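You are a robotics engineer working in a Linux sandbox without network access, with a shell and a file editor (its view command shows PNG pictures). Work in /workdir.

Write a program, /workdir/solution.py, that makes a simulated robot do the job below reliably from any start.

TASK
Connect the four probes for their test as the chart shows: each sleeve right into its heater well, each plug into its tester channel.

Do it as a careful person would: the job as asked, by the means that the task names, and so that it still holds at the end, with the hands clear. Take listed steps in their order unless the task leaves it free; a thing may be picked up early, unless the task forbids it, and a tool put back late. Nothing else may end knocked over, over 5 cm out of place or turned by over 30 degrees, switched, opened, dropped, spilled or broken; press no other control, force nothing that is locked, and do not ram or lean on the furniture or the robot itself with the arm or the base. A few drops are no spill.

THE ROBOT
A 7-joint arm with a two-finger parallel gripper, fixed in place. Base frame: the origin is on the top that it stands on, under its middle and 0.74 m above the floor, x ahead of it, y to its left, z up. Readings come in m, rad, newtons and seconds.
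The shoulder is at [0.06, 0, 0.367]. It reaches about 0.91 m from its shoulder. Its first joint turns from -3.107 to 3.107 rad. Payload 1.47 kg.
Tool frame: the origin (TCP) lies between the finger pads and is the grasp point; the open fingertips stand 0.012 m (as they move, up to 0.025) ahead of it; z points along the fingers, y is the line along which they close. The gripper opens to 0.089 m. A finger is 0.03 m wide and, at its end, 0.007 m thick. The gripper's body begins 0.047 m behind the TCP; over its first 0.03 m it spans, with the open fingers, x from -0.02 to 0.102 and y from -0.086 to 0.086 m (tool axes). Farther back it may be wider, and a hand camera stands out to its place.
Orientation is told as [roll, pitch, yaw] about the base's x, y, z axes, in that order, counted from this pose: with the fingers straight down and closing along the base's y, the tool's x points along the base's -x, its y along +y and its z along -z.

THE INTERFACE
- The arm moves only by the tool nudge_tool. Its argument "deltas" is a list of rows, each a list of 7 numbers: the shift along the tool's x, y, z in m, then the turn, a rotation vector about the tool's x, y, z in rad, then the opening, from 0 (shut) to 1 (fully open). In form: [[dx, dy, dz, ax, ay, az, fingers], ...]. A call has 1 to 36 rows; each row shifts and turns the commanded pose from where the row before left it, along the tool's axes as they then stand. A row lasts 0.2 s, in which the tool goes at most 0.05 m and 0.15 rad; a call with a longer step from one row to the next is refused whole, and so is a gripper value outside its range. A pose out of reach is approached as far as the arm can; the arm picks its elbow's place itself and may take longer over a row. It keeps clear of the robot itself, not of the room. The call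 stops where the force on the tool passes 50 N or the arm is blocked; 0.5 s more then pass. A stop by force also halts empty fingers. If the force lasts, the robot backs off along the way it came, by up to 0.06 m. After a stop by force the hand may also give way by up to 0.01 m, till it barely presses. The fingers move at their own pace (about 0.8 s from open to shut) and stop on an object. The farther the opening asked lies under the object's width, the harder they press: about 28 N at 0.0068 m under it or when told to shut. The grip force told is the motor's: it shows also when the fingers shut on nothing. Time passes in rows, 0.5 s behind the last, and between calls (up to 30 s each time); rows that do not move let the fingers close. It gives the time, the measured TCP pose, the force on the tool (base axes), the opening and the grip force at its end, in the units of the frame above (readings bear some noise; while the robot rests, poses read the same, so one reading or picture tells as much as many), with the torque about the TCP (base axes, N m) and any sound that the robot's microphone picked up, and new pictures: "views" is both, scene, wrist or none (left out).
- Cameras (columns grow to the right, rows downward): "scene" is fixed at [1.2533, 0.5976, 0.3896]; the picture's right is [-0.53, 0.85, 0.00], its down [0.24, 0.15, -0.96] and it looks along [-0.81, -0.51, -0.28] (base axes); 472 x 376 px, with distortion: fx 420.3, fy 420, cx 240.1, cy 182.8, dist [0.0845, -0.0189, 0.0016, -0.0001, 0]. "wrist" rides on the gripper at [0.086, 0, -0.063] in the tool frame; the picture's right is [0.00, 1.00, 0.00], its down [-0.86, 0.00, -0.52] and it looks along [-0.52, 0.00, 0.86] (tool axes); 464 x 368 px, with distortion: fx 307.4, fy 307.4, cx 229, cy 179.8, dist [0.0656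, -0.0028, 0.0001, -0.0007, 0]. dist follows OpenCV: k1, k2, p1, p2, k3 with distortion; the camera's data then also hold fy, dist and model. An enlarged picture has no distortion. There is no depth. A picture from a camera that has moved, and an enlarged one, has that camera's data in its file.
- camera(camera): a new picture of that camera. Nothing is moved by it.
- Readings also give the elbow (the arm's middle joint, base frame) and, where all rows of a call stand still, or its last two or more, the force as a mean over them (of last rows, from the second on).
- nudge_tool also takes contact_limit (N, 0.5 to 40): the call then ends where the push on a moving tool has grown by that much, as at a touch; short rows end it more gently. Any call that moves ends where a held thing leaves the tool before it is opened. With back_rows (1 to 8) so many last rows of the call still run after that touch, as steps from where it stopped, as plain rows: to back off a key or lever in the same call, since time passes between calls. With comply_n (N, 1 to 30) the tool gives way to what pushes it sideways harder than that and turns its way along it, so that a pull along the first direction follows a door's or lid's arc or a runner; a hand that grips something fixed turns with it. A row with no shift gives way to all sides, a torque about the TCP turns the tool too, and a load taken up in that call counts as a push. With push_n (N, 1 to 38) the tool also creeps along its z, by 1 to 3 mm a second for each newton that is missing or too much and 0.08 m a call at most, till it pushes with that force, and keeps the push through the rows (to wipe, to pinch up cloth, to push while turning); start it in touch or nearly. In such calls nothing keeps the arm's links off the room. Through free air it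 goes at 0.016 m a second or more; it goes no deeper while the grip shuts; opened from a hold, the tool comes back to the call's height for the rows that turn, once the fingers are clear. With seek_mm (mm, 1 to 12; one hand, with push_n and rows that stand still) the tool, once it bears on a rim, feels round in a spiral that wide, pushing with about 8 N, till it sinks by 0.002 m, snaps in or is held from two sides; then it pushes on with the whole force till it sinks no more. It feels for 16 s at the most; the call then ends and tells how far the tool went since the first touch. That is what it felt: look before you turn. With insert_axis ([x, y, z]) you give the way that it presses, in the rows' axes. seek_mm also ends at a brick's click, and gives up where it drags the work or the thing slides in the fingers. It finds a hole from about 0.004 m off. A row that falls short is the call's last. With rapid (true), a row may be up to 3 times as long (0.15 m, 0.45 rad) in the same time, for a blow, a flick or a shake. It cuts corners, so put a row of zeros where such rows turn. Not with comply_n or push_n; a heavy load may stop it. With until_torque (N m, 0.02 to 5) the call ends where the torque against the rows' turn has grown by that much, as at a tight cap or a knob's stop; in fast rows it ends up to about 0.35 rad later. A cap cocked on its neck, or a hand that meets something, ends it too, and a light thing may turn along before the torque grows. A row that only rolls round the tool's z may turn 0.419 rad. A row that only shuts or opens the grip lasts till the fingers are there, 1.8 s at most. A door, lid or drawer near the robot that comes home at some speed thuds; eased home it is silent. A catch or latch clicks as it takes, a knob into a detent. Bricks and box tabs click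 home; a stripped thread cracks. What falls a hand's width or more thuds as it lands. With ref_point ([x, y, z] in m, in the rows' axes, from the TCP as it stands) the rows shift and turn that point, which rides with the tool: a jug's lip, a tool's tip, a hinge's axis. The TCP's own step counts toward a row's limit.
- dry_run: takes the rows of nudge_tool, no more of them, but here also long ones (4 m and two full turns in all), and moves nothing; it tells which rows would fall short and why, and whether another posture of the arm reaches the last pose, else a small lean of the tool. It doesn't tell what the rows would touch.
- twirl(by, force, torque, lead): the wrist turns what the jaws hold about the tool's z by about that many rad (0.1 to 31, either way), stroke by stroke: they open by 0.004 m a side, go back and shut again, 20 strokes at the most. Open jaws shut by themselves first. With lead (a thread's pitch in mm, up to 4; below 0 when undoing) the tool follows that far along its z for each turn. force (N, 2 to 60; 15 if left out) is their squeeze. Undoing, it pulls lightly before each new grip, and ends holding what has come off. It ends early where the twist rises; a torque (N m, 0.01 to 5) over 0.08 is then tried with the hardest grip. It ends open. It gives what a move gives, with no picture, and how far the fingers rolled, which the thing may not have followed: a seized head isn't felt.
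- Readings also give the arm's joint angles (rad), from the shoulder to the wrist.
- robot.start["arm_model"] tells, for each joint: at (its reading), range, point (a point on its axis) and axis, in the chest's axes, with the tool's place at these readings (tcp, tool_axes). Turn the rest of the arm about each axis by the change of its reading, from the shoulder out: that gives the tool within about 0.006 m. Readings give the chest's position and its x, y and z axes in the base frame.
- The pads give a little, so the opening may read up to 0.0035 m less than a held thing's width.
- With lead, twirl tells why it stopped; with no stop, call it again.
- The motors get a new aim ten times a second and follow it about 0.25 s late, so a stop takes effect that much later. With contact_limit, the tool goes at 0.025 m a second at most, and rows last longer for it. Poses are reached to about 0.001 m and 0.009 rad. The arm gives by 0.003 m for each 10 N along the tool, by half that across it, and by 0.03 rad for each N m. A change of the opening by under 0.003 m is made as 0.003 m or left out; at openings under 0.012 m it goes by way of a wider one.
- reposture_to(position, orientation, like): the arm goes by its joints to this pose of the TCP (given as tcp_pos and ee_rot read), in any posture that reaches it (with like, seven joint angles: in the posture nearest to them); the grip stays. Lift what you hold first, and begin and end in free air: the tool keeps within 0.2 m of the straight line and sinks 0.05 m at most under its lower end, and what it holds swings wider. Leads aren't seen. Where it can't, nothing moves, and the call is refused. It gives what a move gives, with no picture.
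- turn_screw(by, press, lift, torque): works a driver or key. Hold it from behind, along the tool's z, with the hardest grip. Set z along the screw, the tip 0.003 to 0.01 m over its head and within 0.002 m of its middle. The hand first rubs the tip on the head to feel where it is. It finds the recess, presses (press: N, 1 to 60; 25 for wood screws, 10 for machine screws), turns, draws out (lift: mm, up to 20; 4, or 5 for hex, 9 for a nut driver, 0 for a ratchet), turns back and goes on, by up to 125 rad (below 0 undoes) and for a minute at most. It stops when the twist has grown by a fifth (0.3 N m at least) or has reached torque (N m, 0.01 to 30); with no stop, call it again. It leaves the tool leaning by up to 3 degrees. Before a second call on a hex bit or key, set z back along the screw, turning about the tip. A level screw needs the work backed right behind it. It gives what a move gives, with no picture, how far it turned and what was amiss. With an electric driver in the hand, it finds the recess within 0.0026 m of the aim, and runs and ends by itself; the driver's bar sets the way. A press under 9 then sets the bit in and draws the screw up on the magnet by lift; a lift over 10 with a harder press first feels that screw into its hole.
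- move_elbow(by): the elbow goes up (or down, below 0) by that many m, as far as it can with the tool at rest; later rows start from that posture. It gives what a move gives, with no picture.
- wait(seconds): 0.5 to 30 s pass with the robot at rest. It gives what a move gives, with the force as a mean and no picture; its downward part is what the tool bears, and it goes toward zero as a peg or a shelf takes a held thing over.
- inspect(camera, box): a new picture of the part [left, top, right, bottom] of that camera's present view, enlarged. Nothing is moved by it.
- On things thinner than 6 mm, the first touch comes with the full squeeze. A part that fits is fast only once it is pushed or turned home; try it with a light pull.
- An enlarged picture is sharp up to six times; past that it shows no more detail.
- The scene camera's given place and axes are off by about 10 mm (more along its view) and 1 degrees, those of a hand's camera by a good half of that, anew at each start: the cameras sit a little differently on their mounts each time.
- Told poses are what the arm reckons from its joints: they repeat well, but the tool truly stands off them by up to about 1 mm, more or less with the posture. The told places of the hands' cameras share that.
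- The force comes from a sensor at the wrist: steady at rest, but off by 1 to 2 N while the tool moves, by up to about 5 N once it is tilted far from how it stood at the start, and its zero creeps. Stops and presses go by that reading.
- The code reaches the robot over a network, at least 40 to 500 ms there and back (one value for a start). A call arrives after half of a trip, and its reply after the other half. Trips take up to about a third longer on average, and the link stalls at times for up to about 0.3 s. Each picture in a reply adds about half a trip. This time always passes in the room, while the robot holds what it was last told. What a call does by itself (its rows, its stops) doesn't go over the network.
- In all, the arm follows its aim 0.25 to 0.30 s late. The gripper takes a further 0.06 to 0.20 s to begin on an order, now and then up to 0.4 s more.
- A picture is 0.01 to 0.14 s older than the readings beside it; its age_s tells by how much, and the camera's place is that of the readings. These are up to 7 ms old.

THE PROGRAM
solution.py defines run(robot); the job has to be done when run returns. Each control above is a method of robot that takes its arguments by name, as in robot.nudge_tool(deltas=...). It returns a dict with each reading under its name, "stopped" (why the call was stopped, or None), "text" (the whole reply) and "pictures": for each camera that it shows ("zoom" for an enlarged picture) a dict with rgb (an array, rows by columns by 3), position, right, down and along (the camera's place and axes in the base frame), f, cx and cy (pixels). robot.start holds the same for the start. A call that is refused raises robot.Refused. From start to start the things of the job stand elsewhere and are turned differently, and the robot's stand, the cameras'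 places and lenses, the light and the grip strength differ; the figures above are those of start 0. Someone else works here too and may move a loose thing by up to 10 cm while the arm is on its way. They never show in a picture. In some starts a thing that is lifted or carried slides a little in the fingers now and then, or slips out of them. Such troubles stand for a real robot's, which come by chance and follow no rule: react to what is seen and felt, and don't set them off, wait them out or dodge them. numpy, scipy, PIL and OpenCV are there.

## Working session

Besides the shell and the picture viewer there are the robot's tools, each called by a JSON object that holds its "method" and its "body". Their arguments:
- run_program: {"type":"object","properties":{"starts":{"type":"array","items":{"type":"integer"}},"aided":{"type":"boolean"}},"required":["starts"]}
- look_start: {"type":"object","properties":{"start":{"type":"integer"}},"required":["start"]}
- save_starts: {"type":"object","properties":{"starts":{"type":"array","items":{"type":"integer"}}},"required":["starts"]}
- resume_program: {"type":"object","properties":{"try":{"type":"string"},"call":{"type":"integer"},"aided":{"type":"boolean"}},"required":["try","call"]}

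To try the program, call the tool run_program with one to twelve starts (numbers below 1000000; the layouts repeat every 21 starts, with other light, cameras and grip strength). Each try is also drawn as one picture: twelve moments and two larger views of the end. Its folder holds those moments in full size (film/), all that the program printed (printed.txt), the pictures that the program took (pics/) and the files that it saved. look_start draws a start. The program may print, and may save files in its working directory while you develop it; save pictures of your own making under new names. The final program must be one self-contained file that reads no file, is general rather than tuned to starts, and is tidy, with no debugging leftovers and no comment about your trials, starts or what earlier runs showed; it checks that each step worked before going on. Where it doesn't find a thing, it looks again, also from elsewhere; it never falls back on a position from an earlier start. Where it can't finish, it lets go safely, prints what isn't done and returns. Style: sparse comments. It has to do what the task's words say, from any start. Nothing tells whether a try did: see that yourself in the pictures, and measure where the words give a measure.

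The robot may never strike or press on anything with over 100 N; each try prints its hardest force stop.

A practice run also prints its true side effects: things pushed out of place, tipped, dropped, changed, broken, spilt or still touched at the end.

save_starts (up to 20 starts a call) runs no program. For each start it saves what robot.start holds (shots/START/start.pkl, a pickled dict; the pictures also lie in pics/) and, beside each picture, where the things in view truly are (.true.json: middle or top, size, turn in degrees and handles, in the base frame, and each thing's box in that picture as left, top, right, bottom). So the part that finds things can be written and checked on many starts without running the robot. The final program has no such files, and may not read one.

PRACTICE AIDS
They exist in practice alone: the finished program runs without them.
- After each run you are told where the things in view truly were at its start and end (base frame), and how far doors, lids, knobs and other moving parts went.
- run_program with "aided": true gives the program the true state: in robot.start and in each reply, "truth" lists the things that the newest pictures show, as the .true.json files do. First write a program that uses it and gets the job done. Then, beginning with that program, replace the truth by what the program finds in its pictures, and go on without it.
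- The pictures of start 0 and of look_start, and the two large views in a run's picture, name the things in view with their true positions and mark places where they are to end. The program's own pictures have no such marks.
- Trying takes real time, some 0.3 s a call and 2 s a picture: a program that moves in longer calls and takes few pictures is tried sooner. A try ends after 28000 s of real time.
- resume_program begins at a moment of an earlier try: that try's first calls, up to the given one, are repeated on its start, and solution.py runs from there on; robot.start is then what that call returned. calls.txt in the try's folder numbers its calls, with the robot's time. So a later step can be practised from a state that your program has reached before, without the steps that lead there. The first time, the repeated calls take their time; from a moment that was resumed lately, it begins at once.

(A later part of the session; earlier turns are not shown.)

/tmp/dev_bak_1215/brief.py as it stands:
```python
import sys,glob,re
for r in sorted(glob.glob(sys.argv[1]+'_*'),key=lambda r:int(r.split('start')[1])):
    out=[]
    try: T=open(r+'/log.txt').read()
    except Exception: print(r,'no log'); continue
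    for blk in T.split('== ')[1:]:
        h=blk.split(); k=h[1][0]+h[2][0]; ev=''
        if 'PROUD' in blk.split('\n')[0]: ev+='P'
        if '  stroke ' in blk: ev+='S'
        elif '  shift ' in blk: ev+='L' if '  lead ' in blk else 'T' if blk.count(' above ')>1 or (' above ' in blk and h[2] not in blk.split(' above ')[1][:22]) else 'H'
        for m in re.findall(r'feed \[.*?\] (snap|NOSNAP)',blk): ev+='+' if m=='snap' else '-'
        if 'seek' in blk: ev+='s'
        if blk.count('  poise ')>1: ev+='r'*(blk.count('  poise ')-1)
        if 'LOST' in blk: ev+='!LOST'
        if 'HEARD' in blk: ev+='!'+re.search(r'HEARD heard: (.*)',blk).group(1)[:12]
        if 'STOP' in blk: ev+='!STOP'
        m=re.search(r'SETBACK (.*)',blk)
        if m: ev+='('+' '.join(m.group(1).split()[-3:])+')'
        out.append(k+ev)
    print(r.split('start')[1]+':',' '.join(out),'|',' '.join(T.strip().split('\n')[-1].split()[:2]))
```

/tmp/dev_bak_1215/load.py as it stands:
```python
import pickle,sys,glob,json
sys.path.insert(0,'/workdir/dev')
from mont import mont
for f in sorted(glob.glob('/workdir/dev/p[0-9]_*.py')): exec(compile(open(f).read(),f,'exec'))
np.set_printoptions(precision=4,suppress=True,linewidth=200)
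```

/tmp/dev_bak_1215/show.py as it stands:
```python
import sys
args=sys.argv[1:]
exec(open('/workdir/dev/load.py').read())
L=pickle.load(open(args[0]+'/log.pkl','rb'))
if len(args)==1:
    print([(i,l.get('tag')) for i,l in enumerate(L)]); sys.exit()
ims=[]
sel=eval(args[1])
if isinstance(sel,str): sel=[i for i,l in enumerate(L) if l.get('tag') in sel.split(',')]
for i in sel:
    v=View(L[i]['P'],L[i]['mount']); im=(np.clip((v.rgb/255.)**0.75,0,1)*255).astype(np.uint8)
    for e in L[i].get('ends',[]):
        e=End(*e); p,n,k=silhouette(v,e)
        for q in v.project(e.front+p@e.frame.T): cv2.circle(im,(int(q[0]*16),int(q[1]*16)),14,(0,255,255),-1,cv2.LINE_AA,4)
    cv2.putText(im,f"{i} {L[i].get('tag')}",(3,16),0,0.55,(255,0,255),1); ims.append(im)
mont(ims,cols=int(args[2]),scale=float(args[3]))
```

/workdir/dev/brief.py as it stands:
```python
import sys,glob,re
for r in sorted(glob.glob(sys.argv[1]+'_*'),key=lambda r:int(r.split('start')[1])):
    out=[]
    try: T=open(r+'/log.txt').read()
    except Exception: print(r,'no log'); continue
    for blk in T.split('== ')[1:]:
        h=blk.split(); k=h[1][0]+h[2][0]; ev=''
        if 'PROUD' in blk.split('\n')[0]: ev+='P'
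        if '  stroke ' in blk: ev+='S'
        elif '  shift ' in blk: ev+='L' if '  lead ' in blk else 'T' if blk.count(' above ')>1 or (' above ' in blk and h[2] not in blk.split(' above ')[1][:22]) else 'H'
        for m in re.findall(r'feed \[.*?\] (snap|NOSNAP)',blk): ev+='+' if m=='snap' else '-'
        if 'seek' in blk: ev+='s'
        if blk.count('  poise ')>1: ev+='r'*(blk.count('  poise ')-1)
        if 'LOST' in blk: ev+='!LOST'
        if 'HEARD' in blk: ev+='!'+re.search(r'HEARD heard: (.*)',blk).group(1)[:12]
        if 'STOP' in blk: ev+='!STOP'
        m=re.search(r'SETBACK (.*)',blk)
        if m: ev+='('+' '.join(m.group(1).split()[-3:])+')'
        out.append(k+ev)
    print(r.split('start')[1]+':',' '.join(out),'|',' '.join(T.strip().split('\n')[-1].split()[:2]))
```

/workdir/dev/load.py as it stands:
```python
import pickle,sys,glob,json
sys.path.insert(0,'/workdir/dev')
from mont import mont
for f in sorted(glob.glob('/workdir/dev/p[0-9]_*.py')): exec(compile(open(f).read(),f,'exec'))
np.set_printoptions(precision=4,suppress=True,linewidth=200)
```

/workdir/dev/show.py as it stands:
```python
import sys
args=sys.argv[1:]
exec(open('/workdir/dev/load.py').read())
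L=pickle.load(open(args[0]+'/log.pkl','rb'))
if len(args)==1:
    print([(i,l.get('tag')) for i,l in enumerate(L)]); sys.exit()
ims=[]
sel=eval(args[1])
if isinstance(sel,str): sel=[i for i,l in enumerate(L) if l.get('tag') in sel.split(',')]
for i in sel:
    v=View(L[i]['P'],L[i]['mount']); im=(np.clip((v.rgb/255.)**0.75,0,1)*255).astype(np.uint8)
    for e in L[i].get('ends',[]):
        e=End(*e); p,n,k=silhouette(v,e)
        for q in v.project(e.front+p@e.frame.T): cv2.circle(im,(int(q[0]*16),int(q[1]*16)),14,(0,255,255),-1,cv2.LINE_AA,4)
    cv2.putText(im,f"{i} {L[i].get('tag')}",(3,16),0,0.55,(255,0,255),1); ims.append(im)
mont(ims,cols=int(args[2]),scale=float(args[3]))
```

{"method": "run_program", "body": {"starts": [252,253,254,255,256,257,258,259,260,261,262,263]}}

```text
start 252: the program ran to its end; ended at 855 s after 615 calls; force stops 0; side effects: none; picture: runs/033_start252/film.png
truly, at the start (base frame, m): red probe lead middle [0.436, 0.138, 0.003]; red probe sleeve middle [0.655, 0.08, 0.007], turned 163.0 degrees; red jack plug middle [0.227, 0.193, 0.007], turned 141.0 degrees; blue probe lead middle [0.434, 0.207, 0.003]; blue probe sleeve middle [0.659, 0.183, 0.007], turned -6.0 degrees; blue jack plug middle [0.218, 0.23, 0.007], turned 179.0 degrees; green probe lead middle [0.576, 0.043, 0.003]; green probe sleeve middle [0.8, 0.012, 0.007], turned -2.0 degrees; green jack plug middle [0.361, 0.073, 0.007], turned 163.0 degrees; yellow probe lead middle [0.643, 0.079, 0.003]; yellow probe sleeve middle [0.862, 0.127, 0.007], turned 10.0 degrees; yellow jack plug middle [0.43, 0.039, 0.007], turned -171.0 degrees
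truly, at the end (base frame, m): red probe lead middle [0.53, 0.099, 0.031]; red probe sleeve middle [0.68, 0.004, 0.045], turned 115.0 degrees; red jack plug middle [0.38, 0.013, 0.045], turned 77.0 degrees; blue probe lead middle [0.553, 0.124, 0.025]; blue probe sleeve middle [0.64, 0.004, 0.045], turned 35.0 degrees; blue jack plug middle [0.46, 0.013, 0.045], turned 52.0 degrees; green probe lead middle [0.479, 0.102, 0.02]; green probe sleeve middle [0.6, 0.004, 0.045], turned 49.0 degrees; green jack plug middle [0.34, 0.013, 0.045], turned 54.0 degrees; yellow probe lead middle [0.497, 0.121, 0.02]; yellow probe sleeve middle [0.56, 0.004, 0.045], turned 150.0 degrees; yellow jack plug middle [0.42, 0.013, 0.045], turned 109.0 degrees; test chart middle [0.579, -0.251, 0.173], turned 174.0 degrees
All four probes are connected as the chart shows.

start 253: the program ran to its end; ended at 1052 s after 554 calls; force stops 0; side effects: none; picture: runs/033_start253/film.png
truly, at the start (base frame, m): red probe lead middle [0.438, 0.286, 0.003]; red probe sleeve middle [0.664, 0.264, 0.007], turned 6.0 degrees; red jack plug middle [0.223, 0.308, 0.007], turned 148.0 degrees; blue probe lead middle [0.544, 0.354, 0.003]; blue probe sleeve middle [0.77, 0.349, 0.007], turned -1.0 degrees; blue jack plug middle [0.327, 0.359, 0.007], turned -176.0 degrees; green probe lead middle [0.509, 0.161, 0.003]; green probe sleeve middle [0.734, 0.14, 0.007], turned -2.0 degrees; green jack plug middle [0.293, 0.182, 0.007], turned 172.0 degrees; yellow probe lead middle [0.638, 0.227, 0.003]; yellow probe sleeve middle [0.858, 0.177, 0.007], turned -20.0 degrees; yellow jack plug middle [0.426, 0.274, 0.007], turned 173.0 degrees
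truly, at the end (base frame, m): red probe lead middle [0.58, 0.199, 0.031]; red probe sleeve middle [0.73, 0.104, 0.045], turned 67.0 degrees; red jack plug middle [0.43, 0.113, 0.045], turned 104.0 degrees; blue probe lead middle [0.603, 0.224, 0.023]; blue probe sleeve middle [0.69, 0.104, 0.045], turned 141.0 degrees; blue jack plug middle [0.51, 0.113, 0.045], turned 118.0 degrees; green probe lead middle [0.521, 0.208, 0.021]; green probe sleeve middle [0.65, 0.104, 0.045], turned 77.0 degrees; green jack plug middle [0.39, 0.113, 0.045], turned 56.0 degrees; yellow probe lead middle [0.538, 0.224, 0.02]; yellow probe sleeve middle [0.61, 0.104, 0.045], turned 115.0 degrees; yellow jack plug middle [0.47, 0.113, 0.045], turned 110.0 degrees; test chart middle [0.487, -0.161, 0.173], turned -179.0 degrees
All four probes are connected as the chart shows.

start 254: the program ran to its end; ended at 665 s after 447 calls; force stops 0; side effects: none; picture: runs/033_start254/film.png
truly, at the start (base frame, m): red probe lead middle [0.386, 0.229, 0.003]; red probe sleeve middle [0.609, 0.195, 0.007], turned 4.0 degrees; red jack plug middle [0.172, 0.268, 0.007], turned 142.0 degrees; blue probe lead middle [0.409, 0.319, 0.003]; blue probe sleeve middle [0.635, 0.325, 0.007], turned 2.0 degrees; blue jack plug middle [0.192, 0.314, 0.007], turned -173.0 degrees; green probe lead middle [0.461, 0.181, 0.003]; green probe sleeve middle [0.687, 0.177, 0.007], turned 13.0 degrees; green jack plug middle [0.244, 0.186, 0.007], turned 177.0 degrees; yellow probe lead middle [0.616, 0.24, 0.003]; yellow probe sleeve middle [0.841, 0.235, 0.007], turned -8.0 degrees; yellow jack plug middle [0.399, 0.243, 0.007], turned -174.0 degrees; test chart middle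 [0.429, -0.185, 0.173], turned -178.0 degrees
truly, at the end (base frame, m): red probe lead middle [0.531, 0.148, 0.028]; red jack plug middle [0.38, 0.063, 0.045], turned 75.0 degrees; blue probe lead middle [0.553, 0.174, 0.023]; blue jack plug middle [0.46, 0.063, 0.045], turned 76.0 degrees; green probe lead middle [0.471, 0.158, 0.021]; green probe sleeve middle [0.6, 0.054, 0.045], turned 72.0 degrees; green jack plug middle [0.34, 0.063, 0.045], turned 85.0 degrees; yellow probe lead middle [0.489, 0.175, 0.022]; yellow probe sleeve middle [0.56, 0.054, 0.045], turned -172.0 degrees; yellow jack plug middle [0.42, 0.063, 0.045], turned 72.0 degrees; test chart middle [0.429, -0.185, 0.173], turned -178.0 degrees
truly, parts that move: flat sample box right front ear turns from 90 (shut) to 0 (open) degrees: -0 at the start, -0 to -0 on the way, -0 at the end; flat sample box right side turns from 90 (shut) to 0 (open) degrees: 0 at the start, 0 to 0 on the way, 0 at the end; flat sample box right back ear turns from 90 (shut) to 0 (open) degrees: 0 at the start, 0 to 0 on the way, 0 at the end
All four probes are connected as the chart shows.

start 255: the program ran to its end; ended at 742 s after 484 calls; force stops 0; side effects: none; picture: runs/033_start255/film.png
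truly, at the start (base frame, m): red probe lead middle [0.622, 0.204, 0.003]; red probe sleeve middle [0.848, 0.219, 0.007], turned 14.0 degrees; red jack plug middle [0.406, 0.185, 0.007], turned 155.0 degrees; blue probe lead middle [0.484, 0.252, 0.003]; blue probe sleeve middle [0.708, 0.287, 0.007], turned 9.0 degrees; blue jack plug middle [0.27, 0.218, 0.007], turned -166.0 degrees; green probe lead middle [0.612, 0.107, 0.003]; green probe sleeve middle [0.838, 0.111, 0.007], turned 4.0 degrees; green jack plug middle [0.395, 0.103, 0.007], turned 178.0 degrees; yellow probe lead middle [0.476, 0.211, 0.003]; yellow probe sleeve middle [0.698, 0.246, 0.007], turned 0.0 degrees; yellow jack plug middle [0.265, 0.166, 0.007], turned -162.0 degrees; test chart middle [0.512, -0.195, 0.173], turned 174.0 degrees
truly, at the end (base frame, m): red probe lead middle [0.576, 0.149, 0.032]; red probe sleeve middle [0.73, 0.054, 0.045], turned 156.0 degrees; red jack plug middle [0.43, 0.063, 0.045], turned 50.0 degrees; blue probe lead middle [0.606, 0.172, 0.022]; blue probe sleeve middle [0.69, 0.054, 0.045], turned 56.0 degrees; blue jack plug middle [0.51, 0.063, 0.045], turned 118.0 degrees; green probe lead middle [0.522, 0.158, 0.021]; green probe sleeve middle [0.65, 0.054, 0.045], turned 100.0 degrees; green jack plug middle [0.39, 0.063, 0.045], turned 155.0 degrees; yellow probe lead middle [0.531, 0.161, 0.03]; yellow probe sleeve middle [0.61, 0.054, 0.045], turned 148.0 degrees; yellow jack plug middle [0.47, 0.063, 0.045], turned 27.0 degrees; test chart middle [0.512, -0.195, 0.173], turned 174.0 degrees
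truly, parts that move: flat sample box right side turns from 90 (shut) to 0 (open) degrees: 0 at the start, 0 to 0 on the way, 0 at the end
All four probes are connected as the chart shows.

start 256: the program ran to its end; ended at 926 s after 605 calls; force stops 0; side effects: none; picture: runs/033_start256/film.png
truly, at the start (base frame, m): red probe lead middle [0.542, 0.177, 0.004]; red probe sleeve middle [0.758, 0.215, 0.007], turned -15.0 degrees; red jack plug middle [0.345, 0.096, 0.007], turned -101.0 degrees; blue probe lead middle [0.431, 0.212, 0.003]; blue probe sleeve middle [0.656, 0.233, 0.007], turned 5.0 degrees; blue jack plug middle [0.215, 0.193, 0.007], turned -171.0 degrees; green probe lead middle [0.436, 0.122, 0.004]; green probe sleeve middle [0.661, 0.118, 0.007], turned -45.0 degrees; green jack plug middle [0.22, 0.135, 0.007], turned -129.0 degrees; yellow probe lead middle [0.608, 0.165, 0.003]; yellow probe sleeve middle [0.832, 0.15, 0.007], turned -11.0 degrees; yellow jack plug middle [0.392, 0.181, 0.007], turned 179.0 degrees
truly, at the end (base frame, m): red probe lead middle [0.575, 0.138, 0.027]; red probe sleeve middle [0.73, 0.054, 0.045], turned 0.0 degrees; red jack plug middle [0.43, 0.063, 0.045], turned -140.0 degrees; blue probe lead middle [0.603, 0.174, 0.022]; blue probe sleeve middle [0.69, 0.054, 0.045], turned 96.0 degrees; blue jack plug middle [0.51, 0.063, 0.045], turned 84.0 degrees; green probe lead middle [0.521, 0.158, 0.021]; green probe sleeve middle [0.65, 0.054, 0.045], turned 55.0 degrees; green jack plug middle [0.39, 0.063, 0.045], turned 99.0 degrees; yellow probe lead middle [0.541, 0.174, 0.022]; yellow probe sleeve middle [0.61, 0.054, 0.045], turned 158.0 degrees; yellow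 jack plug middle [0.47, 0.063, 0.045], turned 53.0 degrees; test chart middle [0.491, -0.212, 0.173], turned 177.0 degrees
All four probes are connected as the chart shows.

start 257: the program ran to its end; ended at 875 s after 583 calls; force stops 0; side effects: none; picture: runs/033_start257/film.png
truly, at the start (base frame, m): red probe lead middle [0.515, 0.057, 0.004]; red probe sleeve middle [0.734, 0.098, 0.007], turned 44.0 degrees; red jack plug middle [0.335, -0.052, 0.007], turned 179.0 degrees; blue probe lead middle [0.454, 0.191, 0.003]; blue probe sleeve middle [0.676, 0.152, 0.006], turned -17.0 degrees; blue jack plug middle [0.238, 0.206, 0.007], turned -124.0 degrees; green probe lead middle [0.436, 0.024, 0.003]; green probe sleeve middle [0.66, 0.037, 0.007], turned 6.0 degrees; green jack plug middle [0.219, 0.015, 0.007], turned 178.0 degrees; yellow probe lead middle [0.56, 0.169, 0.003]; yellow probe sleeve middle [0.783, 0.202, 0.007], turned 1.0 degrees; yellow jack plug middle [0.346, 0.132, 0.007], turned -174.0 degrees
truly, at the end (base frame, m): red probe lead middle [0.58, 0.048, 0.027]; red probe sleeve middle [0.73, -0.046, 0.045], turned 156.0 degrees; red jack plug middle [0.43, -0.037, 0.045], turned 70.0 degrees; blue probe lead middle [0.6, 0.073, 0.022]; blue probe sleeve middle [0.69, -0.046, 0.045], turned 109.0 degrees; blue jack plug middle [0.51, -0.037, 0.045], turned 84.0 degrees; green probe lead middle [0.519, 0.058, 0.021]; green probe sleeve middle [0.65, -0.046, 0.045], turned 111.0 degrees; green jack plug middle [0.39, -0.037, 0.045], turned 82.0 degrees; yellow probe lead middle [0.539, 0.075, 0.022]; yellow probe sleeve middle [0.61, -0.046, 0.045], turned 61.0 degrees; yellow jack plug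 middle [0.47, -0.037, 0.045], turned 115.0 degrees; test chart middle [0.628, -0.309, 0.173], turned 180.0 degrees
All four probes are connected as the chart shows.

start 258: the program ran to its end; ended at 731 s after 452 calls; force stops 0; side effects: none; picture: runs/033_start258/film.png
truly, at the start (base frame, m): red probe lead middle [0.435, 0.191, 0.003]; red probe sleeve middle [0.659, 0.216, 0.006], turned 14.0 degrees; red jack plug middle [0.219, 0.176, 0.007], turned 167.0 degrees; blue probe lead middle [0.388, 0.312, 0.003]; blue probe sleeve middle [0.614, 0.294, 0.007], turned -4.0 degrees; blue jack plug middle [0.172, 0.329, 0.007], turned -179.0 degrees; green probe lead middle [0.559, 0.187, 0.004]; green probe sleeve middle [0.782, 0.207, 0.007], turned 49.0 degrees; green jack plug middle [0.344, 0.165, 0.007], turned 88.0 degrees; yellow probe lead middle [0.581, 0.134, 0.003]; yellow probe sleeve middle [0.806, 0.153, 0.007], turned -2.0 degrees; yellow jack plug middle [0.365, 0.113, 0.007], turned -169.0 degrees
truly, at the end (base frame, m): red probe lead middle [0.528, 0.147, 0.026]; red probe sleeve middle [0.68, 0.054, 0.045], turned 63.0 degrees; red jack plug middle [0.38, 0.063, 0.045], turned 69.0 degrees; blue probe lead middle [0.553, 0.174, 0.023]; blue probe sleeve middle [0.64, 0.054, 0.045], turned 150.0 degrees; blue jack plug middle [0.46, 0.063, 0.045], turned 82.0 degrees; green probe lead middle [0.476, 0.151, 0.023]; green probe sleeve middle [0.6, 0.054, 0.045], turned 56.0 degrees; green jack plug middle [0.34, 0.063, 0.045], turned 89.0 degrees; yellow probe lead middle [0.489, 0.175, 0.021]; yellow probe sleeve middle [0.56, 0.054, 0.045], turned 62.0 degrees; yellow jack plug middle [0.42,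 0.063, 0.045], turned 23.0 degrees; test chart middle [0.575, -0.191, 0.173], turned -179.0 degrees
All four probes are connected as the chart shows.

start 259: the program ran to its end; ended at 658 s after 467 calls; force stops 0; side effects: none; picture: runs/033_start259/film.png
truly, at the start (base frame, m): red probe lead middle [0.548, 0.128, 0.003]; red probe sleeve middle [0.772, 0.096, 0.007], turned 4.0 degrees; red jack plug middle [0.333, 0.16, 0.007], turned 146.0 degrees; blue probe lead middle [0.349, 0.266, 0.003]; blue probe sleeve middle [0.574, 0.289, 0.007], turned 6.0 degrees; blue jack plug middle [0.133, 0.243, 0.007], turned -169.0 degrees; green probe lead middle [0.367, 0.104, 0.003]; green probe sleeve middle [0.588, 0.057, 0.007], turned -9.0 degrees; green jack plug middle [0.155, 0.151, 0.007], turned 165.0 degrees; yellow probe lead middle [0.443, 0.2, 0.003]; yellow probe sleeve middle [0.668, 0.225, 0.007], turned 0.0 degrees; yellow jack plug middle [0.228, 0.174, 0.007], turned -168.0 degrees
truly, at the end (base frame, m): red probe lead middle [0.481, 0.098, 0.029]; red probe sleeve middle [0.63, 0.004, 0.045], turned 133.0 degrees; red jack plug middle [0.33, 0.013, 0.045], turned 138.0 degrees; blue probe lead middle [0.504, 0.124, 0.024]; blue probe sleeve middle [0.59, 0.004, 0.045], turned 90.0 degrees; blue jack plug middle [0.41, 0.013, 0.045], turned 89.0 degrees; green probe lead middle [0.421, 0.108, 0.021]; green probe sleeve middle [0.55, 0.004, 0.045], turned 116.0 degrees; green jack plug middle [0.29, 0.013, 0.045], turned 66.0 degrees; yellow probe lead middle [0.439, 0.125, 0.022]; yellow probe sleeve middle [0.51, 0.004, 0.045], turned 75.0 degrees; yellow jack plug middle [0.37, 0.013, 0.045], turned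 118.0 degrees; test chart middle [0.464, -0.257, 0.173], turned 175.0 degrees
truly, parts that move: flat sample box right side turns from 90 (shut) to 0 (open) degrees: 0 at the start, 0 to 0 on the way, 0 at the end
All four probes are connected as the chart shows.

start 260: the program ran to its end; ended at 770 s after 475 calls; force stops 0; side effects: none; picture: runs/033_start260/film.png
truly, at the start (base frame, m): red probe lead middle [0.481, 0.258, 0.004]; red probe sleeve middle [0.707, 0.252, 0.008], turned 74.0 degrees; red jack plug middle [0.265, 0.265, 0.007], turned 102.0 degrees; blue probe lead middle [0.456, 0.363, 0.003]; blue probe sleeve middle [0.682, 0.348, 0.007], turned -4.0 degrees; blue jack plug middle [0.24, 0.378, 0.007], turned -178.0 degrees; green probe lead middle [0.37, 0.157, 0.003]; green probe sleeve middle [0.588, 0.215, 0.007], turned 18.0 degrees; green jack plug middle [0.16, 0.102, 0.007], turned -168.0 degrees; yellow probe lead middle [0.571, 0.269, 0.003]; yellow probe sleeve middle [0.789, 0.211, 0.007], turned -26.0 degrees; yellow jack plug middle [0.36, 0.323, 0.007], turned 170.0 degrees
truly, at the end (base frame, m): red probe lead middle [0.48, 0.198, 0.03]; red probe sleeve middle [0.63, 0.104, 0.045], turned 119.0 degrees; red jack plug middle [0.33, 0.113, 0.045], turned -9.0 degrees; blue probe lead middle [0.502, 0.223, 0.023]; blue probe sleeve middle [0.59, 0.104, 0.045], turned 69.0 degrees; blue jack plug middle [0.41, 0.113, 0.045], turned 87.0 degrees; green probe lead middle [0.421, 0.208, 0.021]; green probe sleeve middle [0.55, 0.104, 0.045], turned 101.0 degrees; green jack plug middle [0.29, 0.113, 0.045], turned 74.0 degrees; yellow probe lead middle [0.443, 0.223, 0.021];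 yellow probe sleeve middle [0.51, 0.104, 0.045], turned 39.0 degrees; yellow jack plug middle [0.37, 0.113, 0.045], turned 96.0 degrees; test chart middle [0.449, -0.151, 0.173], turned -180.0 degrees
truly, parts that move: flat sample box right lid wing turns from 90 (shut) to 0 (open) degrees: 0 at the start, 0 to 0 on the way, 0 at the end
All four probes are connected as the chart shows.

start 261: the program ran to its end; ended at 749 s after 515 calls; force stops 0; side effects: none; picture: runs/033_start261/film.png
truly, at the start (base frame, m): red probe lead middle [0.432, 0.127, 0.003]; red probe sleeve middle [0.652, 0.179, 0.007], turned 27.0 degrees; red jack plug middle [0.221, 0.079, 0.007], turned 173.0 degrees; blue probe lead middle [0.44, 0.253, 0.003]; blue probe sleeve middle [0.664, 0.286, 0.007], turned 9.0 degrees; blue jack plug middle [0.226, 0.221, 0.007], turned -166.0 degrees; green probe lead middle [0.55, 0.085, 0.004]; green probe sleeve middle [0.773, 0.104, 0.007], turned 45.0 degrees; green jack plug middle [0.336, 0.065, 0.007], turned 95.0 degrees; yellow probe lead middle [0.51, 0.087, 0.003]; yellow probe sleeve middle [0.734, 0.062, 0.007], turned -5.0 degrees; yellow jack plug middle [0.296, 0.116, 0.007], turned 174.0 degrees
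truly, at the end (base frame, m): red probe lead middle [0.529, 0.094, 0.023]; red probe sleeve middle [0.68, 0.004, 0.045], turned 161.0 degrees; red jack plug middle [0.38, 0.013, 0.045], turned 114.0 degrees; blue probe lead middle [0.553, 0.123, 0.022]; blue probe sleeve middle [0.64, 0.004, 0.045], turned 49.0 degrees; blue jack plug middle [0.46, 0.013, 0.045], turned 100.0 degrees; green probe lead middle [0.484, 0.101, 0.025]; green probe sleeve middle [0.6, 0.004, 0.045], turned 40.0 degrees; green jack plug middle [0.34, 0.013, 0.045], turned 180.0 degrees; yellow probe lead middle [0.489, 0.107, 0.022]; yellow probe sleeve middle [0.56, 0.004, 0.045], turned 17.0 degrees; yellow jack plug middle [0.42, 0.013, 0.045], turned 109.0 degrees; test chart middle [0.55, -0.239, 0.173], turned -178.0 degrees
All four probes are connected as the chart shows.

start 262: the program ran to its end; ended at 801 s after 515 calls; force stops 0; side effects: none; picture: runs/033_start262/film.png
truly, at the start (base frame, m): red probe lead middle [0.458, 0.217, 0.003]; red probe sleeve middle [0.684, 0.215, 0.007], turned 14.0 degrees; red jack plug middle [0.241, 0.224, 0.007], turned 151.0 degrees; blue probe lead middle [0.48, 0.274, 0.003]; blue probe sleeve middle [0.706, 0.283, 0.007], turned 3.0 degrees; blue jack plug middle [0.263, 0.264, 0.007], turned -172.0 degrees; green probe lead middle [0.611, 0.116, 0.003]; green probe sleeve middle [0.835, 0.086, 0.007], turned -4.0 degrees; green jack plug middle [0.396, 0.146, 0.007], turned 169.0 degrees; yellow probe lead middle [0.572, 0.191, 0.003]; yellow probe sleeve middle [0.797, 0.205, 0.007], turned 12.0 degrees; yellow jack plug middle [0.354, 0.189, 0.007], turned 146.0 degrees
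truly, at the end (base frame, m): red probe lead middle [0.58, 0.149, 0.032]; red probe sleeve middle [0.73, 0.054, 0.045], turned 67.0 degrees; red jack plug middle [0.43, 0.063, 0.045], turned 64.0 degrees; blue probe lead middle [0.603, 0.174, 0.026]; blue probe sleeve middle [0.69, 0.054, 0.045], turned 144.0 degrees; blue jack plug middle [0.51, 0.063, 0.045], turned 1.0 degrees; green probe lead middle [0.522, 0.158, 0.021]; green probe sleeve middle [0.65, 0.054, 0.045], turned 118.0 degrees; green jack plug middle [0.39, 0.063, 0.045], turned 165.0 degrees; yellow probe lead middle [0.54, 0.174, 0.021]; yellow probe sleeve middle [0.61, 0.054, 0.045], turned 86.0 degrees; yellow jack plug middle [0.47, 0.063, 0.045], turned 127.0 degrees; test chart middle [0.48, -0.187, 0.173], turned 177.0 degrees
All four probes are connected as the chart shows.

start 263: the program ran to its end; ended at 893 s after 551 calls; force stops 0; side effects: none; picture: runs/033_start263/film.png
truly, at the start (base frame, m): red probe lead middle [0.378, -0.021, 0.003]; red probe sleeve middle [0.604, -0.021, 0.007], turned 12.0 degrees; red jack plug middle [0.161, -0.019, 0.007], turned 154.0 degrees; blue probe lead middle [0.432, 0.226, 0.003]; blue probe sleeve middle [0.657, 0.211, 0.007], turned -3.0 degrees; blue jack plug middle [0.215, 0.24, 0.007], turned -178.0 degrees; green probe lead middle [0.434, 0.085, 0.003]; green probe sleeve middle [0.657, 0.059, 0.007], turned -4.0 degrees; green jack plug middle [0.222, 0.13, 0.007], turned 160.0 degrees; yellow probe lead middle [0.503, 0.122, 0.004]; yellow probe sleeve middle [0.725, 0.167, 0.007], turned 10.0 degrees; yellow jack plug middle [0.296, 0.06, 0.007], turned -158.0 degrees; test chart middle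 [0.545, -0.293, 0.173], turned 179.0 degrees
truly, at the end (base frame, m): red probe lead middle [0.539, 0.044, 0.027]; red probe sleeve middle [0.68, -0.045, 0.045], turned 67.0 degrees; red jack plug middle [0.38, -0.037, 0.045], turned 83.0 degrees; blue probe lead middle [0.553, 0.075, 0.027]; blue probe sleeve middle [0.64, -0.046, 0.045], turned 115.0 degrees; blue jack plug middle [0.46, -0.037, 0.045], turned 41.0 degrees; green probe lead middle [0.472, 0.061, 0.031]; green probe sleeve middle [0.6, -0.046, 0.045], turned 28.0 degrees; green jack plug middle [0.34, -0.037, 0.045], turned 75.0 degrees; yellow probe lead middle [0.49, 0.075, 0.022]; yellow probe sleeve middle [0.56, -0.046, 0.045], turned 147.0 degrees; yellow jack plug middle [0.42, -0.037, 0.045], turned 140.0 degrees; test chart middle [0.545, -0.293, 0.173], turned 179.0 degrees
truly, parts that move: flat sample box right front ear turns from 90 (shut) to 0 (open) degrees: -0 at the start, -0 to -0 on the way, -0 at the end
All four probes are connected as the chart shows.
```

```bash
cd /workdir; python3 dev/brief.py runs/033; grep "seat .* sleeve" runs/033_start254/log.txt | tail -4 | cut -c1-100; grep -h "short" runs/033*/log.txt | cut -c1-120
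```

```text
252: gsH ypS gs+ gp+ ys+r ypS ypL ypH yp+ rs+ rpH rp+ bs+r bp+ | END 854.5
253: gsS gsH gs+ gp+ ysL ys+ ypH yp+ rs+ rp+ bsL bs+ bp+ | END 1051.8
254: gs+ gp+ rs+ rp+ ysL ys+ yp+ bs+ bp+ | END 664.5
255: gpH gsL gs+ gp+ ys+ yp+ bs+ bp+ rsL rs+ rp+ | END 741.8
256: rpH gsH gs+ gpH gp+ rs+ rpS rpL rp+ ysL ysH ys+ ypH yp+ bs+ bp+ | END 925.8
257: rpS rpS rs+ rpH rp+ gs(as it lies) gs(as it lies) gsH gs+ gp+ ys+ yp+ bs+ bp+ | END 874.5
258: ypH ys+ yp+ gs+ gpH gp+ rs+ rp+ bs+ bp+ | END 731.0
259: gsH gs+ gpH gp+rrr rs+ rp+ ys+ yp+ bs+ bp+ | END 657.6
260: gs+ gpH gp+ ysH ys+ ypH yp+ rs+ rp+ bs+ bp+r | END 769.5
261: ysH gpH rs+ rpS rpH rp+r gs+ gp+ ys+ yp+ bs+ bp+ | END 748.7
262: gsL gs+ gp+ ysH ys+ yp+ rs+ rp-r rpP+ bs+ bpr(in the fingers) bp- | END 800.5
263: rsS rsH rs+ rp+ ys+ yp+ gsH(lead is caught) gsL gs+ gp+ bs+ bp+ | END 892.8
 [74]  seat red sleeve [0.643 0.318 0.082] 0.74 1.0
 [74]  seat blue sleeve [0.83  0.275 0.073] 0.6 0.83
 [74]  seat green sleeve [ 0.739  0.28  -0.018] 0.71 0.99
 [74]  seat yellow sleeve [0.696 0.137 0.171] 0.75 1.0
  short [0.2 0.2 2.3] [-0.4 -0.1 1.2] stopped in row 16: the force on the tool changed by as much 
  short [-0.297  0.218  0.372] [0.3 0.5 1.1] stopped in row 15: the force on the tool changed by as much 
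  short [-2.4 -7.5 -3.8] [-0.6 -3.3 -0.9] stopped in row 3: the force on the tool changed by as much a
```

```bash
cd /workdir; cat dev/p2_boxes.py dev/p3_chart.py
```

```text
class Box:
    """The heater or the tester: the middle of its row of holes and the heading into them."""

    def __init__(self, middle, heading):
        self.middle, self.heading = np.array(middle, float), heading

    @property
    def inward(self):
        return level(self.heading)

    @property
    def right(self):
        return level(self.heading - np.pi / 2)

    @property
    def holes(self):
        return self.middle + np.outer(np.arange(4) - 1.5, self.right) * HOLE_PITCH

    def at(self, right, out, z):
        return at_height(self.middle + right * self.right - out * self.inward, z)

    def local(self, points):
        """Points as (to the right of the middle, out from the face, height)."""
        return (points - at_height(self.middle, 0)) @ np.array([self.right, -self.inward, UP]).T

    def corners(self, low, high):
        return np.array([self.at(*corner) for corner in itertools.product(*zip(low, high))])


def dark_spots(view, diameter):
    """Middles of round dark spots up to about that many pixels across."""
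    grey = cv2.GaussianBlur(view.rgb.astype(np.float32).mean(2), (0, 0), max(0.7, diameter / 22))
    size = int(diameter * 1.5) // 2 * 2 + 5
    ground = cv2.morphologyEx(grey, cv2.MORPH_CLOSE, cv2.getStructuringElement(cv2.MORPH_ELLIPSE, (size, size)))
    depth = 1 - grey / np.maximum(ground, 12)
    count, labels, stats, _ = cv2.connectedComponentsWithStats((depth > 0.25).astype(np.uint8))
    spots = []
    for i in range(1, count):
        x, y, w, h, area = stats[i]
        if area < max(3, 0.012 * diameter ** 2) or max(w, h) > size or area < 0.5 * w * h or max(w, h) > 3 * min(w, h):
            continue
        if x < 2 or y < 2 or x + w > view.width - 2 or y + h > view.height - 2:
            continue
        window = np.s_[y - 1:y + h + 1, x - 1:x + w + 1]
        peak = depth[window][labels[window] == i].max()
        weight = np.clip(depth[window] / peak - 0.3, 0, 0.4)
        row, col = ndimage.center_of_mass(weight)
        spots.append((x - 1 + col, y - 1 + row))
    return np.array(spots).reshape(-1, 2)


def find_boxes(view):
    """Rows of four holes in a picture: {kind of probe end: (box, pixels of its holes)}."""
    middle = view.on_plane([view.width / 2, view.height / 2], HOLE_Z * UP)
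    pixels = dark_spots(view, 0.011 * abs(view.scale(middle)))
    pixels = pixels[view.rays(pixels)[:, 2] < -0.15]
    found, best = {}, {}
    if len(pixels) < 4:
        return found
    points = view.on_plane(pixels, HOLE_Z * UP)
    tree = cKDTree(points)
    for i, j in tree.query_pairs(3 * HOLE_PITCH * 1.09):
        if np.linalg.norm(points[j] - points[i]) < 3 * HOLE_PITCH * 0.91:
            continue
        if np.cross(points[j] - points[i], points[i] - view.pos)[2] < 0:
            i, j = j, i
        miss, row = tree.query(np.linspace(points[i], points[j], 4))
        if miss.max() > 0.0015:
            continue
        along = points[j] - points[i]
        box = Box(points[row].mean(0), np.arctan2(along[1], along[0]) + np.pi / 2)
        between = box.middle + np.outer([-1, 0, 1], box.right) * HOLE_PITCH
        strip = view.sample(np.vstack([between + dz * UP for dz in (-0.006, 0, 0.006)])).astype(float)
        body = np.median(view.sample(between - 0.024 * UP), 0) + 4.0
        grey, holes = strip.mean(1), lookup(view.rgb, pixels[row]).mean(1)
        tint = (body[2] / body[0]) / ((np.median(strip[:, 2]) + 4) / (np.median(strip[:, 0]) + 4))
        flaw = np.ptp(grey) / grey.mean()
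        if flaw > 0.5 or holes.max() > 0.8 * np.median(grey) or (tint < 1.6 and body.mean() < 1.1 * grey.mean()):
            continue
        kind = "sleeve" if tint > 1.6 else "plug"
        if flaw + miss.max() * 300 < best.get(kind, np.inf):
            found[kind], best[kind] = (box, pixels[row]), flaw + miss.max() * 300
    return found


def calibrate(boxes, sightings, mount):
    """Fits both boxes and the camera's mount to sightings (view, kind, pixels); gives the rms miss in m."""
    kinds = list(boxes)

    def misses(values):
        mount[:] = values[:6]
        for i, kind in enumerate(kinds):
            x, y, boxes[kind].heading = values[7 + 3 * i:10 + 3 * i]
            boxes[kind].middle = np.array([x, y, values[6]])
        return np.concatenate([((view.project(boxes[kind].holes) - pixels) / view.scale(boxes[kind].middle)).ravel()
                               for view, kind, pixels in sightings])

    def residuals(values):
        return np.r_[misses(values) / 0.0005, values[:3] / 0.015, values[3:6] / 0.008, (values[6] - HOLE_Z) / 0.0003]

    first = np.r_[mount, HOLE_Z, np.ravel([[*boxes[k].middle[:2], boxes[k].heading] for k in kinds])]
    fit = least_squares(residuals, first, loss="soft_l1", x_scale=0.01)
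    return np.sqrt(np.mean(misses(fit.x) ** 2))


def tints(rgb, blur=0.7):
    """How strongly each pixel shows each probe colour, in the order of COLOURS; over 1 counts."""
    r, g, b = np.moveaxis(cv2.GaussianBlur(rgb.astype(np.float32), (0, 0), blur), -1, 0)

    def lead(high, low, usual, washed_out):
        return (high - low) / (high + low + 14) / np.interp(high, (225, 252), (usual, washed_out))

    yellow = np.minimum(lead(np.minimum(r, g), b, 0.32, 0.17), 2 + lead(r, g, 0.1, 0.1))
    return np.stack([lead(r, np.maximum(g, b), 0.2, 0.135), lead(b, np.maximum(r, g), 0.11, 0.05),
                     lead(g, np.maximum(r, b), 0.11, 0.05), yellow], -1).astype(np.float32)


def glyph(ink):
    """The letter or digit that stands on a patch's middle line, scaled to a standard size, or None."""
    count, labels, stats, _ = cv2.connectedComponentsWithStats((ink > 0.5).astype(np.uint8))
    rows, cols = ink.shape
    whole = [(area, i) for i, (x, y, w, h, area) in enumerate(stats)
             if i and 0 < x < cols - w and 0 < y < rows - h and h > 0.45 * rows]
    if not whole:
        return None
    y, x = np.nonzero(labels == max(whole)[1])
    grid = np.meshgrid(np.linspace(-2.2, 2.2, 24) * x.std() + x.mean(), np.linspace(y.min(), y.max(), 24))
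    shape = cv2.GaussianBlur(lookup(np.clip(ink, 0, 1).astype(np.float32), np.dstack(grid)), (0, 0), 1.2).ravel()
    return unit(shape - shape.mean())


def read_labels(view, box):
    """The glyphs over a box's holes, or None."""
    across, up = np.meshgrid(np.arange(-0.016, 0.016, 0.0005), np.arange(0.0405, 0.014, -0.0005))
    glyphs = []
    for hole in box.holes:
        red = view.sample(hole + across[..., None] * box.right + up[..., None] * UP)[..., 0].astype(float)
        ink = np.abs(red - np.median(red))
        glyphs.append(glyph(ink / max(np.percentile(ink, 93), 1)))
    return None if any(g is None for g in glyphs) else np.array(glyphs)


def chart_rows(sheet):
    """Left and right handle of each colour's drawing on an upright picture of the chart (1 px a mm), or None."""
    rows = []
    for tint in np.moveaxis(tints(sheet), -1, 0):
        solid = cv2.morphologyEx((tint > 1).astype(np.uint8), cv2.MORPH_OPEN, np.ones((10, 10)))
        _, _, stats, middles = cv2.connectedComponentsWithStats(solid)
        blocks = middles[(stats[:, 2] < 55) & (stats[:, 3] < stats[:, 2])]
        pairs = [(abs(b[1] - a[1]), *a, *b) for a in blocks for b in blocks
                 if 100 < b[0] - a[0] < 250 and abs(b[1] - a[1]) < 40]
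        if not pairs:
            return None
        rows.append(min(pairs)[1:])
    return np.reshape(rows, (4, 2, 2))


def read_chart(sheet, labels):
    """{(colour, kind of end): number of its hole}, by matching the chart's glyphs to the boxes' labels, or None."""
    rows = chart_rows(sheet)
    if rows is None:
        return None
    paper = sheet.max(2).astype(np.float32)
    slants = np.polyfit([0, 1], [np.polyfit(rows[:, side, 1], rows[:, side, 0], 1)[0] for side in (0, 1)], 1)
    wiring = {}
    for kind, place in (("sleeve", -0.47), ("plug", 1.43)):
        along, down = np.meshgrid(place + np.linspace(-0.16, 0.16, 80), np.linspace(-0.16, 0.16, 80))
        column, likeness = unit(np.array([np.polyval(slants, place), 1])), []
        for left, right in rows:
            patch = lookup(paper, left + along[..., None] * (right - left)
                           + down[..., None] * column * np.linalg.norm(right - left))
            dark, light = np.percentile(patch, [3, 70])
            shape = glyph((light - patch) / max(light - dark, 1))
            if shape is None:
                return None
            likeness.append(labels[kind] @ shape)
        ranked = sorted((np.array(likeness)[range(4), order].sum(), order) for order in itertools.permutations(range(4)))
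        if ranked[-1][0] < 2.0 or ranked[-1][0] - ranked[-2][0] < 0.06:
            return None
        wiring.update({(colour, kind): hole for colour, hole in zip(COLOURS, ranked[-1][1])})
    return wiring
```

```bash
cd /workdir; awk '/== .* red plug/{p=1} p' runs/033_start262/log.txt | cut -c1-330 | head -90
```

```text
== 499s red plug 0  call 326
 [56]  above ('red', 'plug') plug [382.1 237.7] -177 0.8 (0.0281, 0.027, 0.02, 0.0, 0.0) True
 [57]  near [382.5 237.8 7.0] [-176.4 -4.3] 0.49 1.0
  down [-0.107 -0.092 -0.528] None [0.6 0.9 0.7]
  gap 0.0132
 [58]  grip [-0.126 -0.191  0.   ] 0.0 0.7
  raw [0.8 0.3 -1.6] 3.1 0.77 0.7
 [59]  poise [0.66  0.269 0.027] 3.1 0.0132 [0.5 0.7 0.3]
  raw [0.2 0.5 -1.0] 1.3 0.78 0.72
 [60]  poise [ 0.145  0.483 -0.352] 1.1 0.0132 [0.6 0.4 0.4]
  hole [-0.2    0.001 -0.2  ] 0.3
 -2.7:0 0.0:0 1.9:0 4.0:-0 6.5:3 8.2:7 11.2:7 11.3:11 11.2:16 11.4:22 12.2:25 13.0:28  feed [-0.172 -0.861] NOSNAP 
 [61]  seat red plug [-5.1 0.5 0.0] 0.76 1.0
 [61]  seat green plug [ 0.658  0.136 -0.103] 0.69 1.0
 [61]  seat yellow plug [ 0.708  0.134 -0.043] 0.76 1.0
== 558s red plug 0 PROUD call 365
  down [0.73  0.217 0.124] None [0.5 0.7 0.4]
  gap 0.0132
 8.6:1 8.7:7 9.2:10 10.2:13 14.2:13  feed [0.304 0.218] snap 
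 [62]  seat red plug [ 0.007  0.349 -0.005] 0.72 1.0
 [62]  seat green plug [ 0.442 -0.086 -0.027] 0.7 1.0
 [62]  seat yellow plug [ 0.484  0.029 -0.063] 0.75 1.0
 [63] [64]loose bs(705,227,1) bp(256,208,-178)
== 588s blue sleeve 0  call 387
 [65]  above ('blue', 'sleeve') sleeve [705.4 282.9] 2 0.79 (0.0281, 0.027, 0.02, 0.0, 0.0) True
 [66]  near [705.4 283.3 6.4] [2.6 0.9] 0.58 1.0
  down [0.39  0.425 0.772] None [0.1 0.9 0.4]
  gap 0.0132
 [67]  grip [-0.264  0.249 -0.002] 0.0 0.45
  raw [-1.7 0.6 0.1] 0.1 0.73 0.69
 [68]  poise [-1.7 0.6 0.3] 0.2 0.0132 [0.5 0.5 0.1]
  hole [-0.5    0.002  0.2  ] 0.2
 -1.8:0 0.3:-0 2.5:0 4.3:0 7.7:-0 10.9:2 12.6:5 18.3:2 19.1:4 19.6:7 20.2:10 20.6:11 21.4:14 32.0:7 32.4:9 32.4:12  feed [ 0.437 -0.165] snap 
 [69]  seat red sleeve [0.35  0.227 0.246] 0.77 1.0
 [69]  seat blue sleeve [ 0.343  0.254 -0.469] 0.57 0.84
 [69]  seat green sleeve [0.442 0.201 0.379] 0.75 1.0
 [69]  seat yellow sleeve [0.242 0.166 0.265] 0.81 1.0
 [70] [71]loose bp(357,215,172)
== 662s blue plug 0  call 436
 [72]  above ('blue', 'plug') plug [356.8 270.5] 173 0.8 (0.0281, 0.027, 0.02, 0.0, 0.0) True
 [73]  near [357.0 270.8 7.3] [172.9 -1.6] 0.67 1.0
  down [1.4 0.5 0.2] None [0.5 0.6 0.7]
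  gap 0.0128
 [74]  grip [-0.244 -0.884 -0.002] 0.0 0.7
  raw [0.8 0.2 -1.9] 3.1 0.77 0.68
 [75]  poise [ 0.672  0.173 -0.281] 2.8 0.0132 [0.6 0.7 0.6]
  raw [ 0.129  0.257 -0.843] 1.6 0.79 0.72
 [76]  poise [ 0.118  0.257 -0.035] 1.8 0.0132 [0.3 0.5 0.3]
  SETBACK it has slid too far in the fingers
 [77]  seat red plug [ 0.036  0.604 -0.034] 0.72 1.0
 [77]  seat green plug [ 0.525  0.275 -0.165] 0.69 1.0
 [77]  seat yellow plug [ 0.252  0.295 -0.041] 0.76 1.0
 [78] [79]loose bp(357,215,172)
== 729s blue plug 1  call 468
 [80]  above ('blue', 'plug') plug [356.7 270.7] 173 0.8 (0.0281, 0.027, 0.02, 0.0, 0.0) True
 [81]  near [356.8 270.9 7.3] [173.0 -1.4] 0.7 1.0
  down [0.669 0.458 0.472] None [0.3 0.6 0.8]
  gap 0.0132
 [82]  grip [-0.573 -0.79   0.   ] 0.0 0.7
  raw [1.3 0.2 -1.8] 2.7 0.78 0.7
 [83]  poise [0.619 0.222 0.037] 2.5 0.0132 [0.2 0.6 0.2]
  hole [-0.3    0.002 -0.1  ] 0.3
 -2.0:0 0.1:0 2.3:0 3.7:1 4.8:2 6.2:6 9.1:6 9.0:11 9.1:15 9.7:17 11.0:19 11.2:23 11.6:26 11.7:31  feed [-0.201  0.173] NOSNAP 
 [84]  seat red plug [ 0.456  0.351 -0.092] 0.73 1.0
 [84]  seat blue plug [0.633 0.432 0.012] 0.61 1.0
 [84]  seat green plug [ 0.684  0.186 -0.122] 0.67 1.0
 [84]  seat yellow plug [ 0.594 -0.038  0.058] 0.74 1.0
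 [85]  seat red sleeve [0.403 0.165 0.125] 0.77 1.0
 [85]  seat blue sleeve [ 0.564  0.066 -0.491] 0.56 0.83
 [85]  seat green sleeve [0.405 0.105 0.383] 0.74 1.0
 [85]  seat yellow sleeve [0.264 0.023 0.2  ] 0.81 1.0
 [86]  seat red plug [ 0.373  0.164 -0.017] 0.73 1.0
 [86]  seat blue plug [0.498 0.283 0.044] 0.64 1.0
 [86]  seat green plug [ 0.562 -0.074 -0.143] 0.69 1.0
 [86]  seat yellow plug [ 0.339 -0.254  0.232] 0.75 1.0
END 800.5 87 real 823 cpu 34 {('blue', 'plug'): 1}
```

```bash
cd /workdir; awk '/== 499s/{p=1} /== 588s/{p=0} /== 729s/{p=1} p' runs/033_start262/trace.txt | cut -c1-200; python3 dev/show.py runs/033_start262 "[58,59,60,61,82,83]" 3 1.0
```

```text
== 499s red plug 0  call 326
-2.7:0 [0.0 2.7 0.7] [0. 0. 0.] [0. 0. 0.] [0.0 -2.0 4.1] 0 0.0132 None
0.0:0 [-0.152 -0.009  0.349] [-0.1  0.1 -0.2] [-0.04  -0.002  0.004] [-2.0 3.0 -2.1] 0 0.0132 None
1.9:0 [0.2 -1.9 0.3] [0.  0.3 0. ] [-0.058  0.     0.   ] [-2.0 3.0 -2.1] 0 0.0132 None
4.0:-0 [-0.4 -4.0 0.0] [-0.3  0.  -0.1] [-0.014 -0.038  0.021] [-2.0 3.0 -2.1] 0 0.0128 None
6.5:3 [-0.0 -6.5 -0.7] [1.1 2.6 -2.1] [ 0.04   0.057 -0.01 ] [6.0 -7.0 0.2] 0 0.0128 None
8.2:7 [-0.1 -8.2 -0.8] [1.4 6.7 -3.3] [-0.054  0.035 -0.01 ] [7.0 -0.0 5.0] 0 0.0128 None
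11.2:7 [0.0 -11.2 -0.8] [-1.2 6.7 0.9] [-0.029 -0.02  -0.022] [2.0 2.0 4.0] 0 0.0128 None
11.3:11 [-0.0 -11.3 -0.8] [-0.3 11.5 -0.3] [-0.141 -0.028  0.006] [4.0 -2.0 5.1] 0 0.0128 None
11.2:16 [0.0 -11.2 -0.9] [-1.0 15.6 0.0] [-0.088  0.004 -0.024] [15.5 -2.0 7.1] 0 0.0128 None
11.4:22 [-0.0 -11.4 -0.7] [-0.3 21.7 -1.9] [-0.149 -0.068  0.012] [8.7 0.0 7.0] 0 0.0128 None
12.2:25 [-0.1 -12.2 -0.9] [-1.8 25.5 1.0] [-0.166  0.005 -0.011] [12.8 2.7 8.9] 0 0.0128 None
13.0:28 [-0.2 -13.0 -0.9] [-0.2 28.2 -0.8] [-0.202  0.065 -0.025] [12.3 -1.2 7.1] 0 0.0128 None
== 558s red plug 0 PROUD call 365
8.6:1 [0.2 -8.6 0.1] [-2.7 1.1 0.6] [-0.041  0.052 -0.035] [1.7 3.0 -4.3] 0 0.0132 None
8.7:7 [0.2 -8.7 0.1] [-1.3 6.6 0.2] [-0.024  0.076 -0.033] [6.7 -0.0 2.0] 0 0.0132 None
9.2:10 [0.1 -9.2 0.4] [-2.4 9.9 0.3] [ 0.028  0.046 -0.033] [10.7 -1.3 5.0] 0 0.0132 None
10.2:13 [0.3 -10.2 0.2] [-1.7 13.5 -0.4] [ 0.052  0.029 -0.04 ] [7.7 -4.3 7.3] 0 0.0132 None
14.2:13 [0.3 -14.2 0.2] [-1.1 12.7 0.1] [ 0.164  0.07  -0.006] [1.7 -1.3 0.0] 1 0.0132 None
== 729s blue plug 1  call 468
-2.0:0 [0.3 2.0 0.2] [0. 0. 0.] [0. 0. 0.] [1.7 1.0 1.9] 0 0.0132 None
0.1:0 [ 0.885 -0.125 -0.074] [0.3 0.2 0.1] [-0.031  0.037 -0.021] [1.7 1.0 1.9] 0 0.0128 None
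2.3:0 [0.3 -2.3 0.0] [ 0.6  0.2 -0.2] [-0.042  0.104 -0.032] [1.7 1.0 1.9] 0 0.0128 None
3.7:1 [0.0 -3.7 0.0] [-0.8 1.1 1.1] [-0.037  0.121 -0.032] [1.7 -0.6 1.8] 0 0.0128 None
4.8:2 [0.1 -4.8 0.1] [-1.0 2.5 0.3] [-0.029  0.056 -0.025] [3.7 -5.4 1.8] 0 0.0128 None
6.2:6 [-0.0 -6.2 0.3] [0.4 5.7 -1.2] [ 0.022  0.01  -0.003] [3.7 -8.4 -2.0] 0 0.0128 None
9.1:6 [0.0 -9.1 0.0] [0.4 5.8 -1.2] [-0.048  0.09  -0.033] [-0.3 -1.4 1.6] 0 0.0128 None
9.0:11 [-0.1 -9.0 -0.1] [-0.1 10.7 -1.0] [-0.09   0.118 -0.047] [5.7 -3.8 4.6] 0 0.0128 None
9.1:15 [-0.1 -9.1 -0.1] [-1.2 14.9 1.1] [-0.104  0.141 -0.039] [10.2 -1.4 6.2] 0 0.0128 None
9.7:17 [-0.1 -9.7 -0.1] [0.0 17.1 -0.3] [-0.042  0.1   -0.036] [13.7 -5.9 4.0] 0 0.0128 None
11.0:19 [-0.0 -11.0 -0.1] [-0.6 19.2 -0.6] [-0.016  0.116 -0.025] [4.7 -2.1 5.6] 0 0.0128 None
11.2:23 [-0.0 -11.2 -0.1] [0.0 23.4 -0.8] [-0.025  0.13  -0.046] [7.7 -8.6 8.7] 0 0.0128 None
11.6:26 [-0.2 -11.6 0.2] [-0.7 26.1 -1.0] [-0.054  0.054 -0.025] [5.7 -5.2 5.1] 0 0.0128 None
11.7:31 [-0.2 -11.7 0.2] [1.4 30.5 -2.9] [-0.1    0.135 -0.049] [6.7 -0.2 7.8] 0 0.0128 None
```

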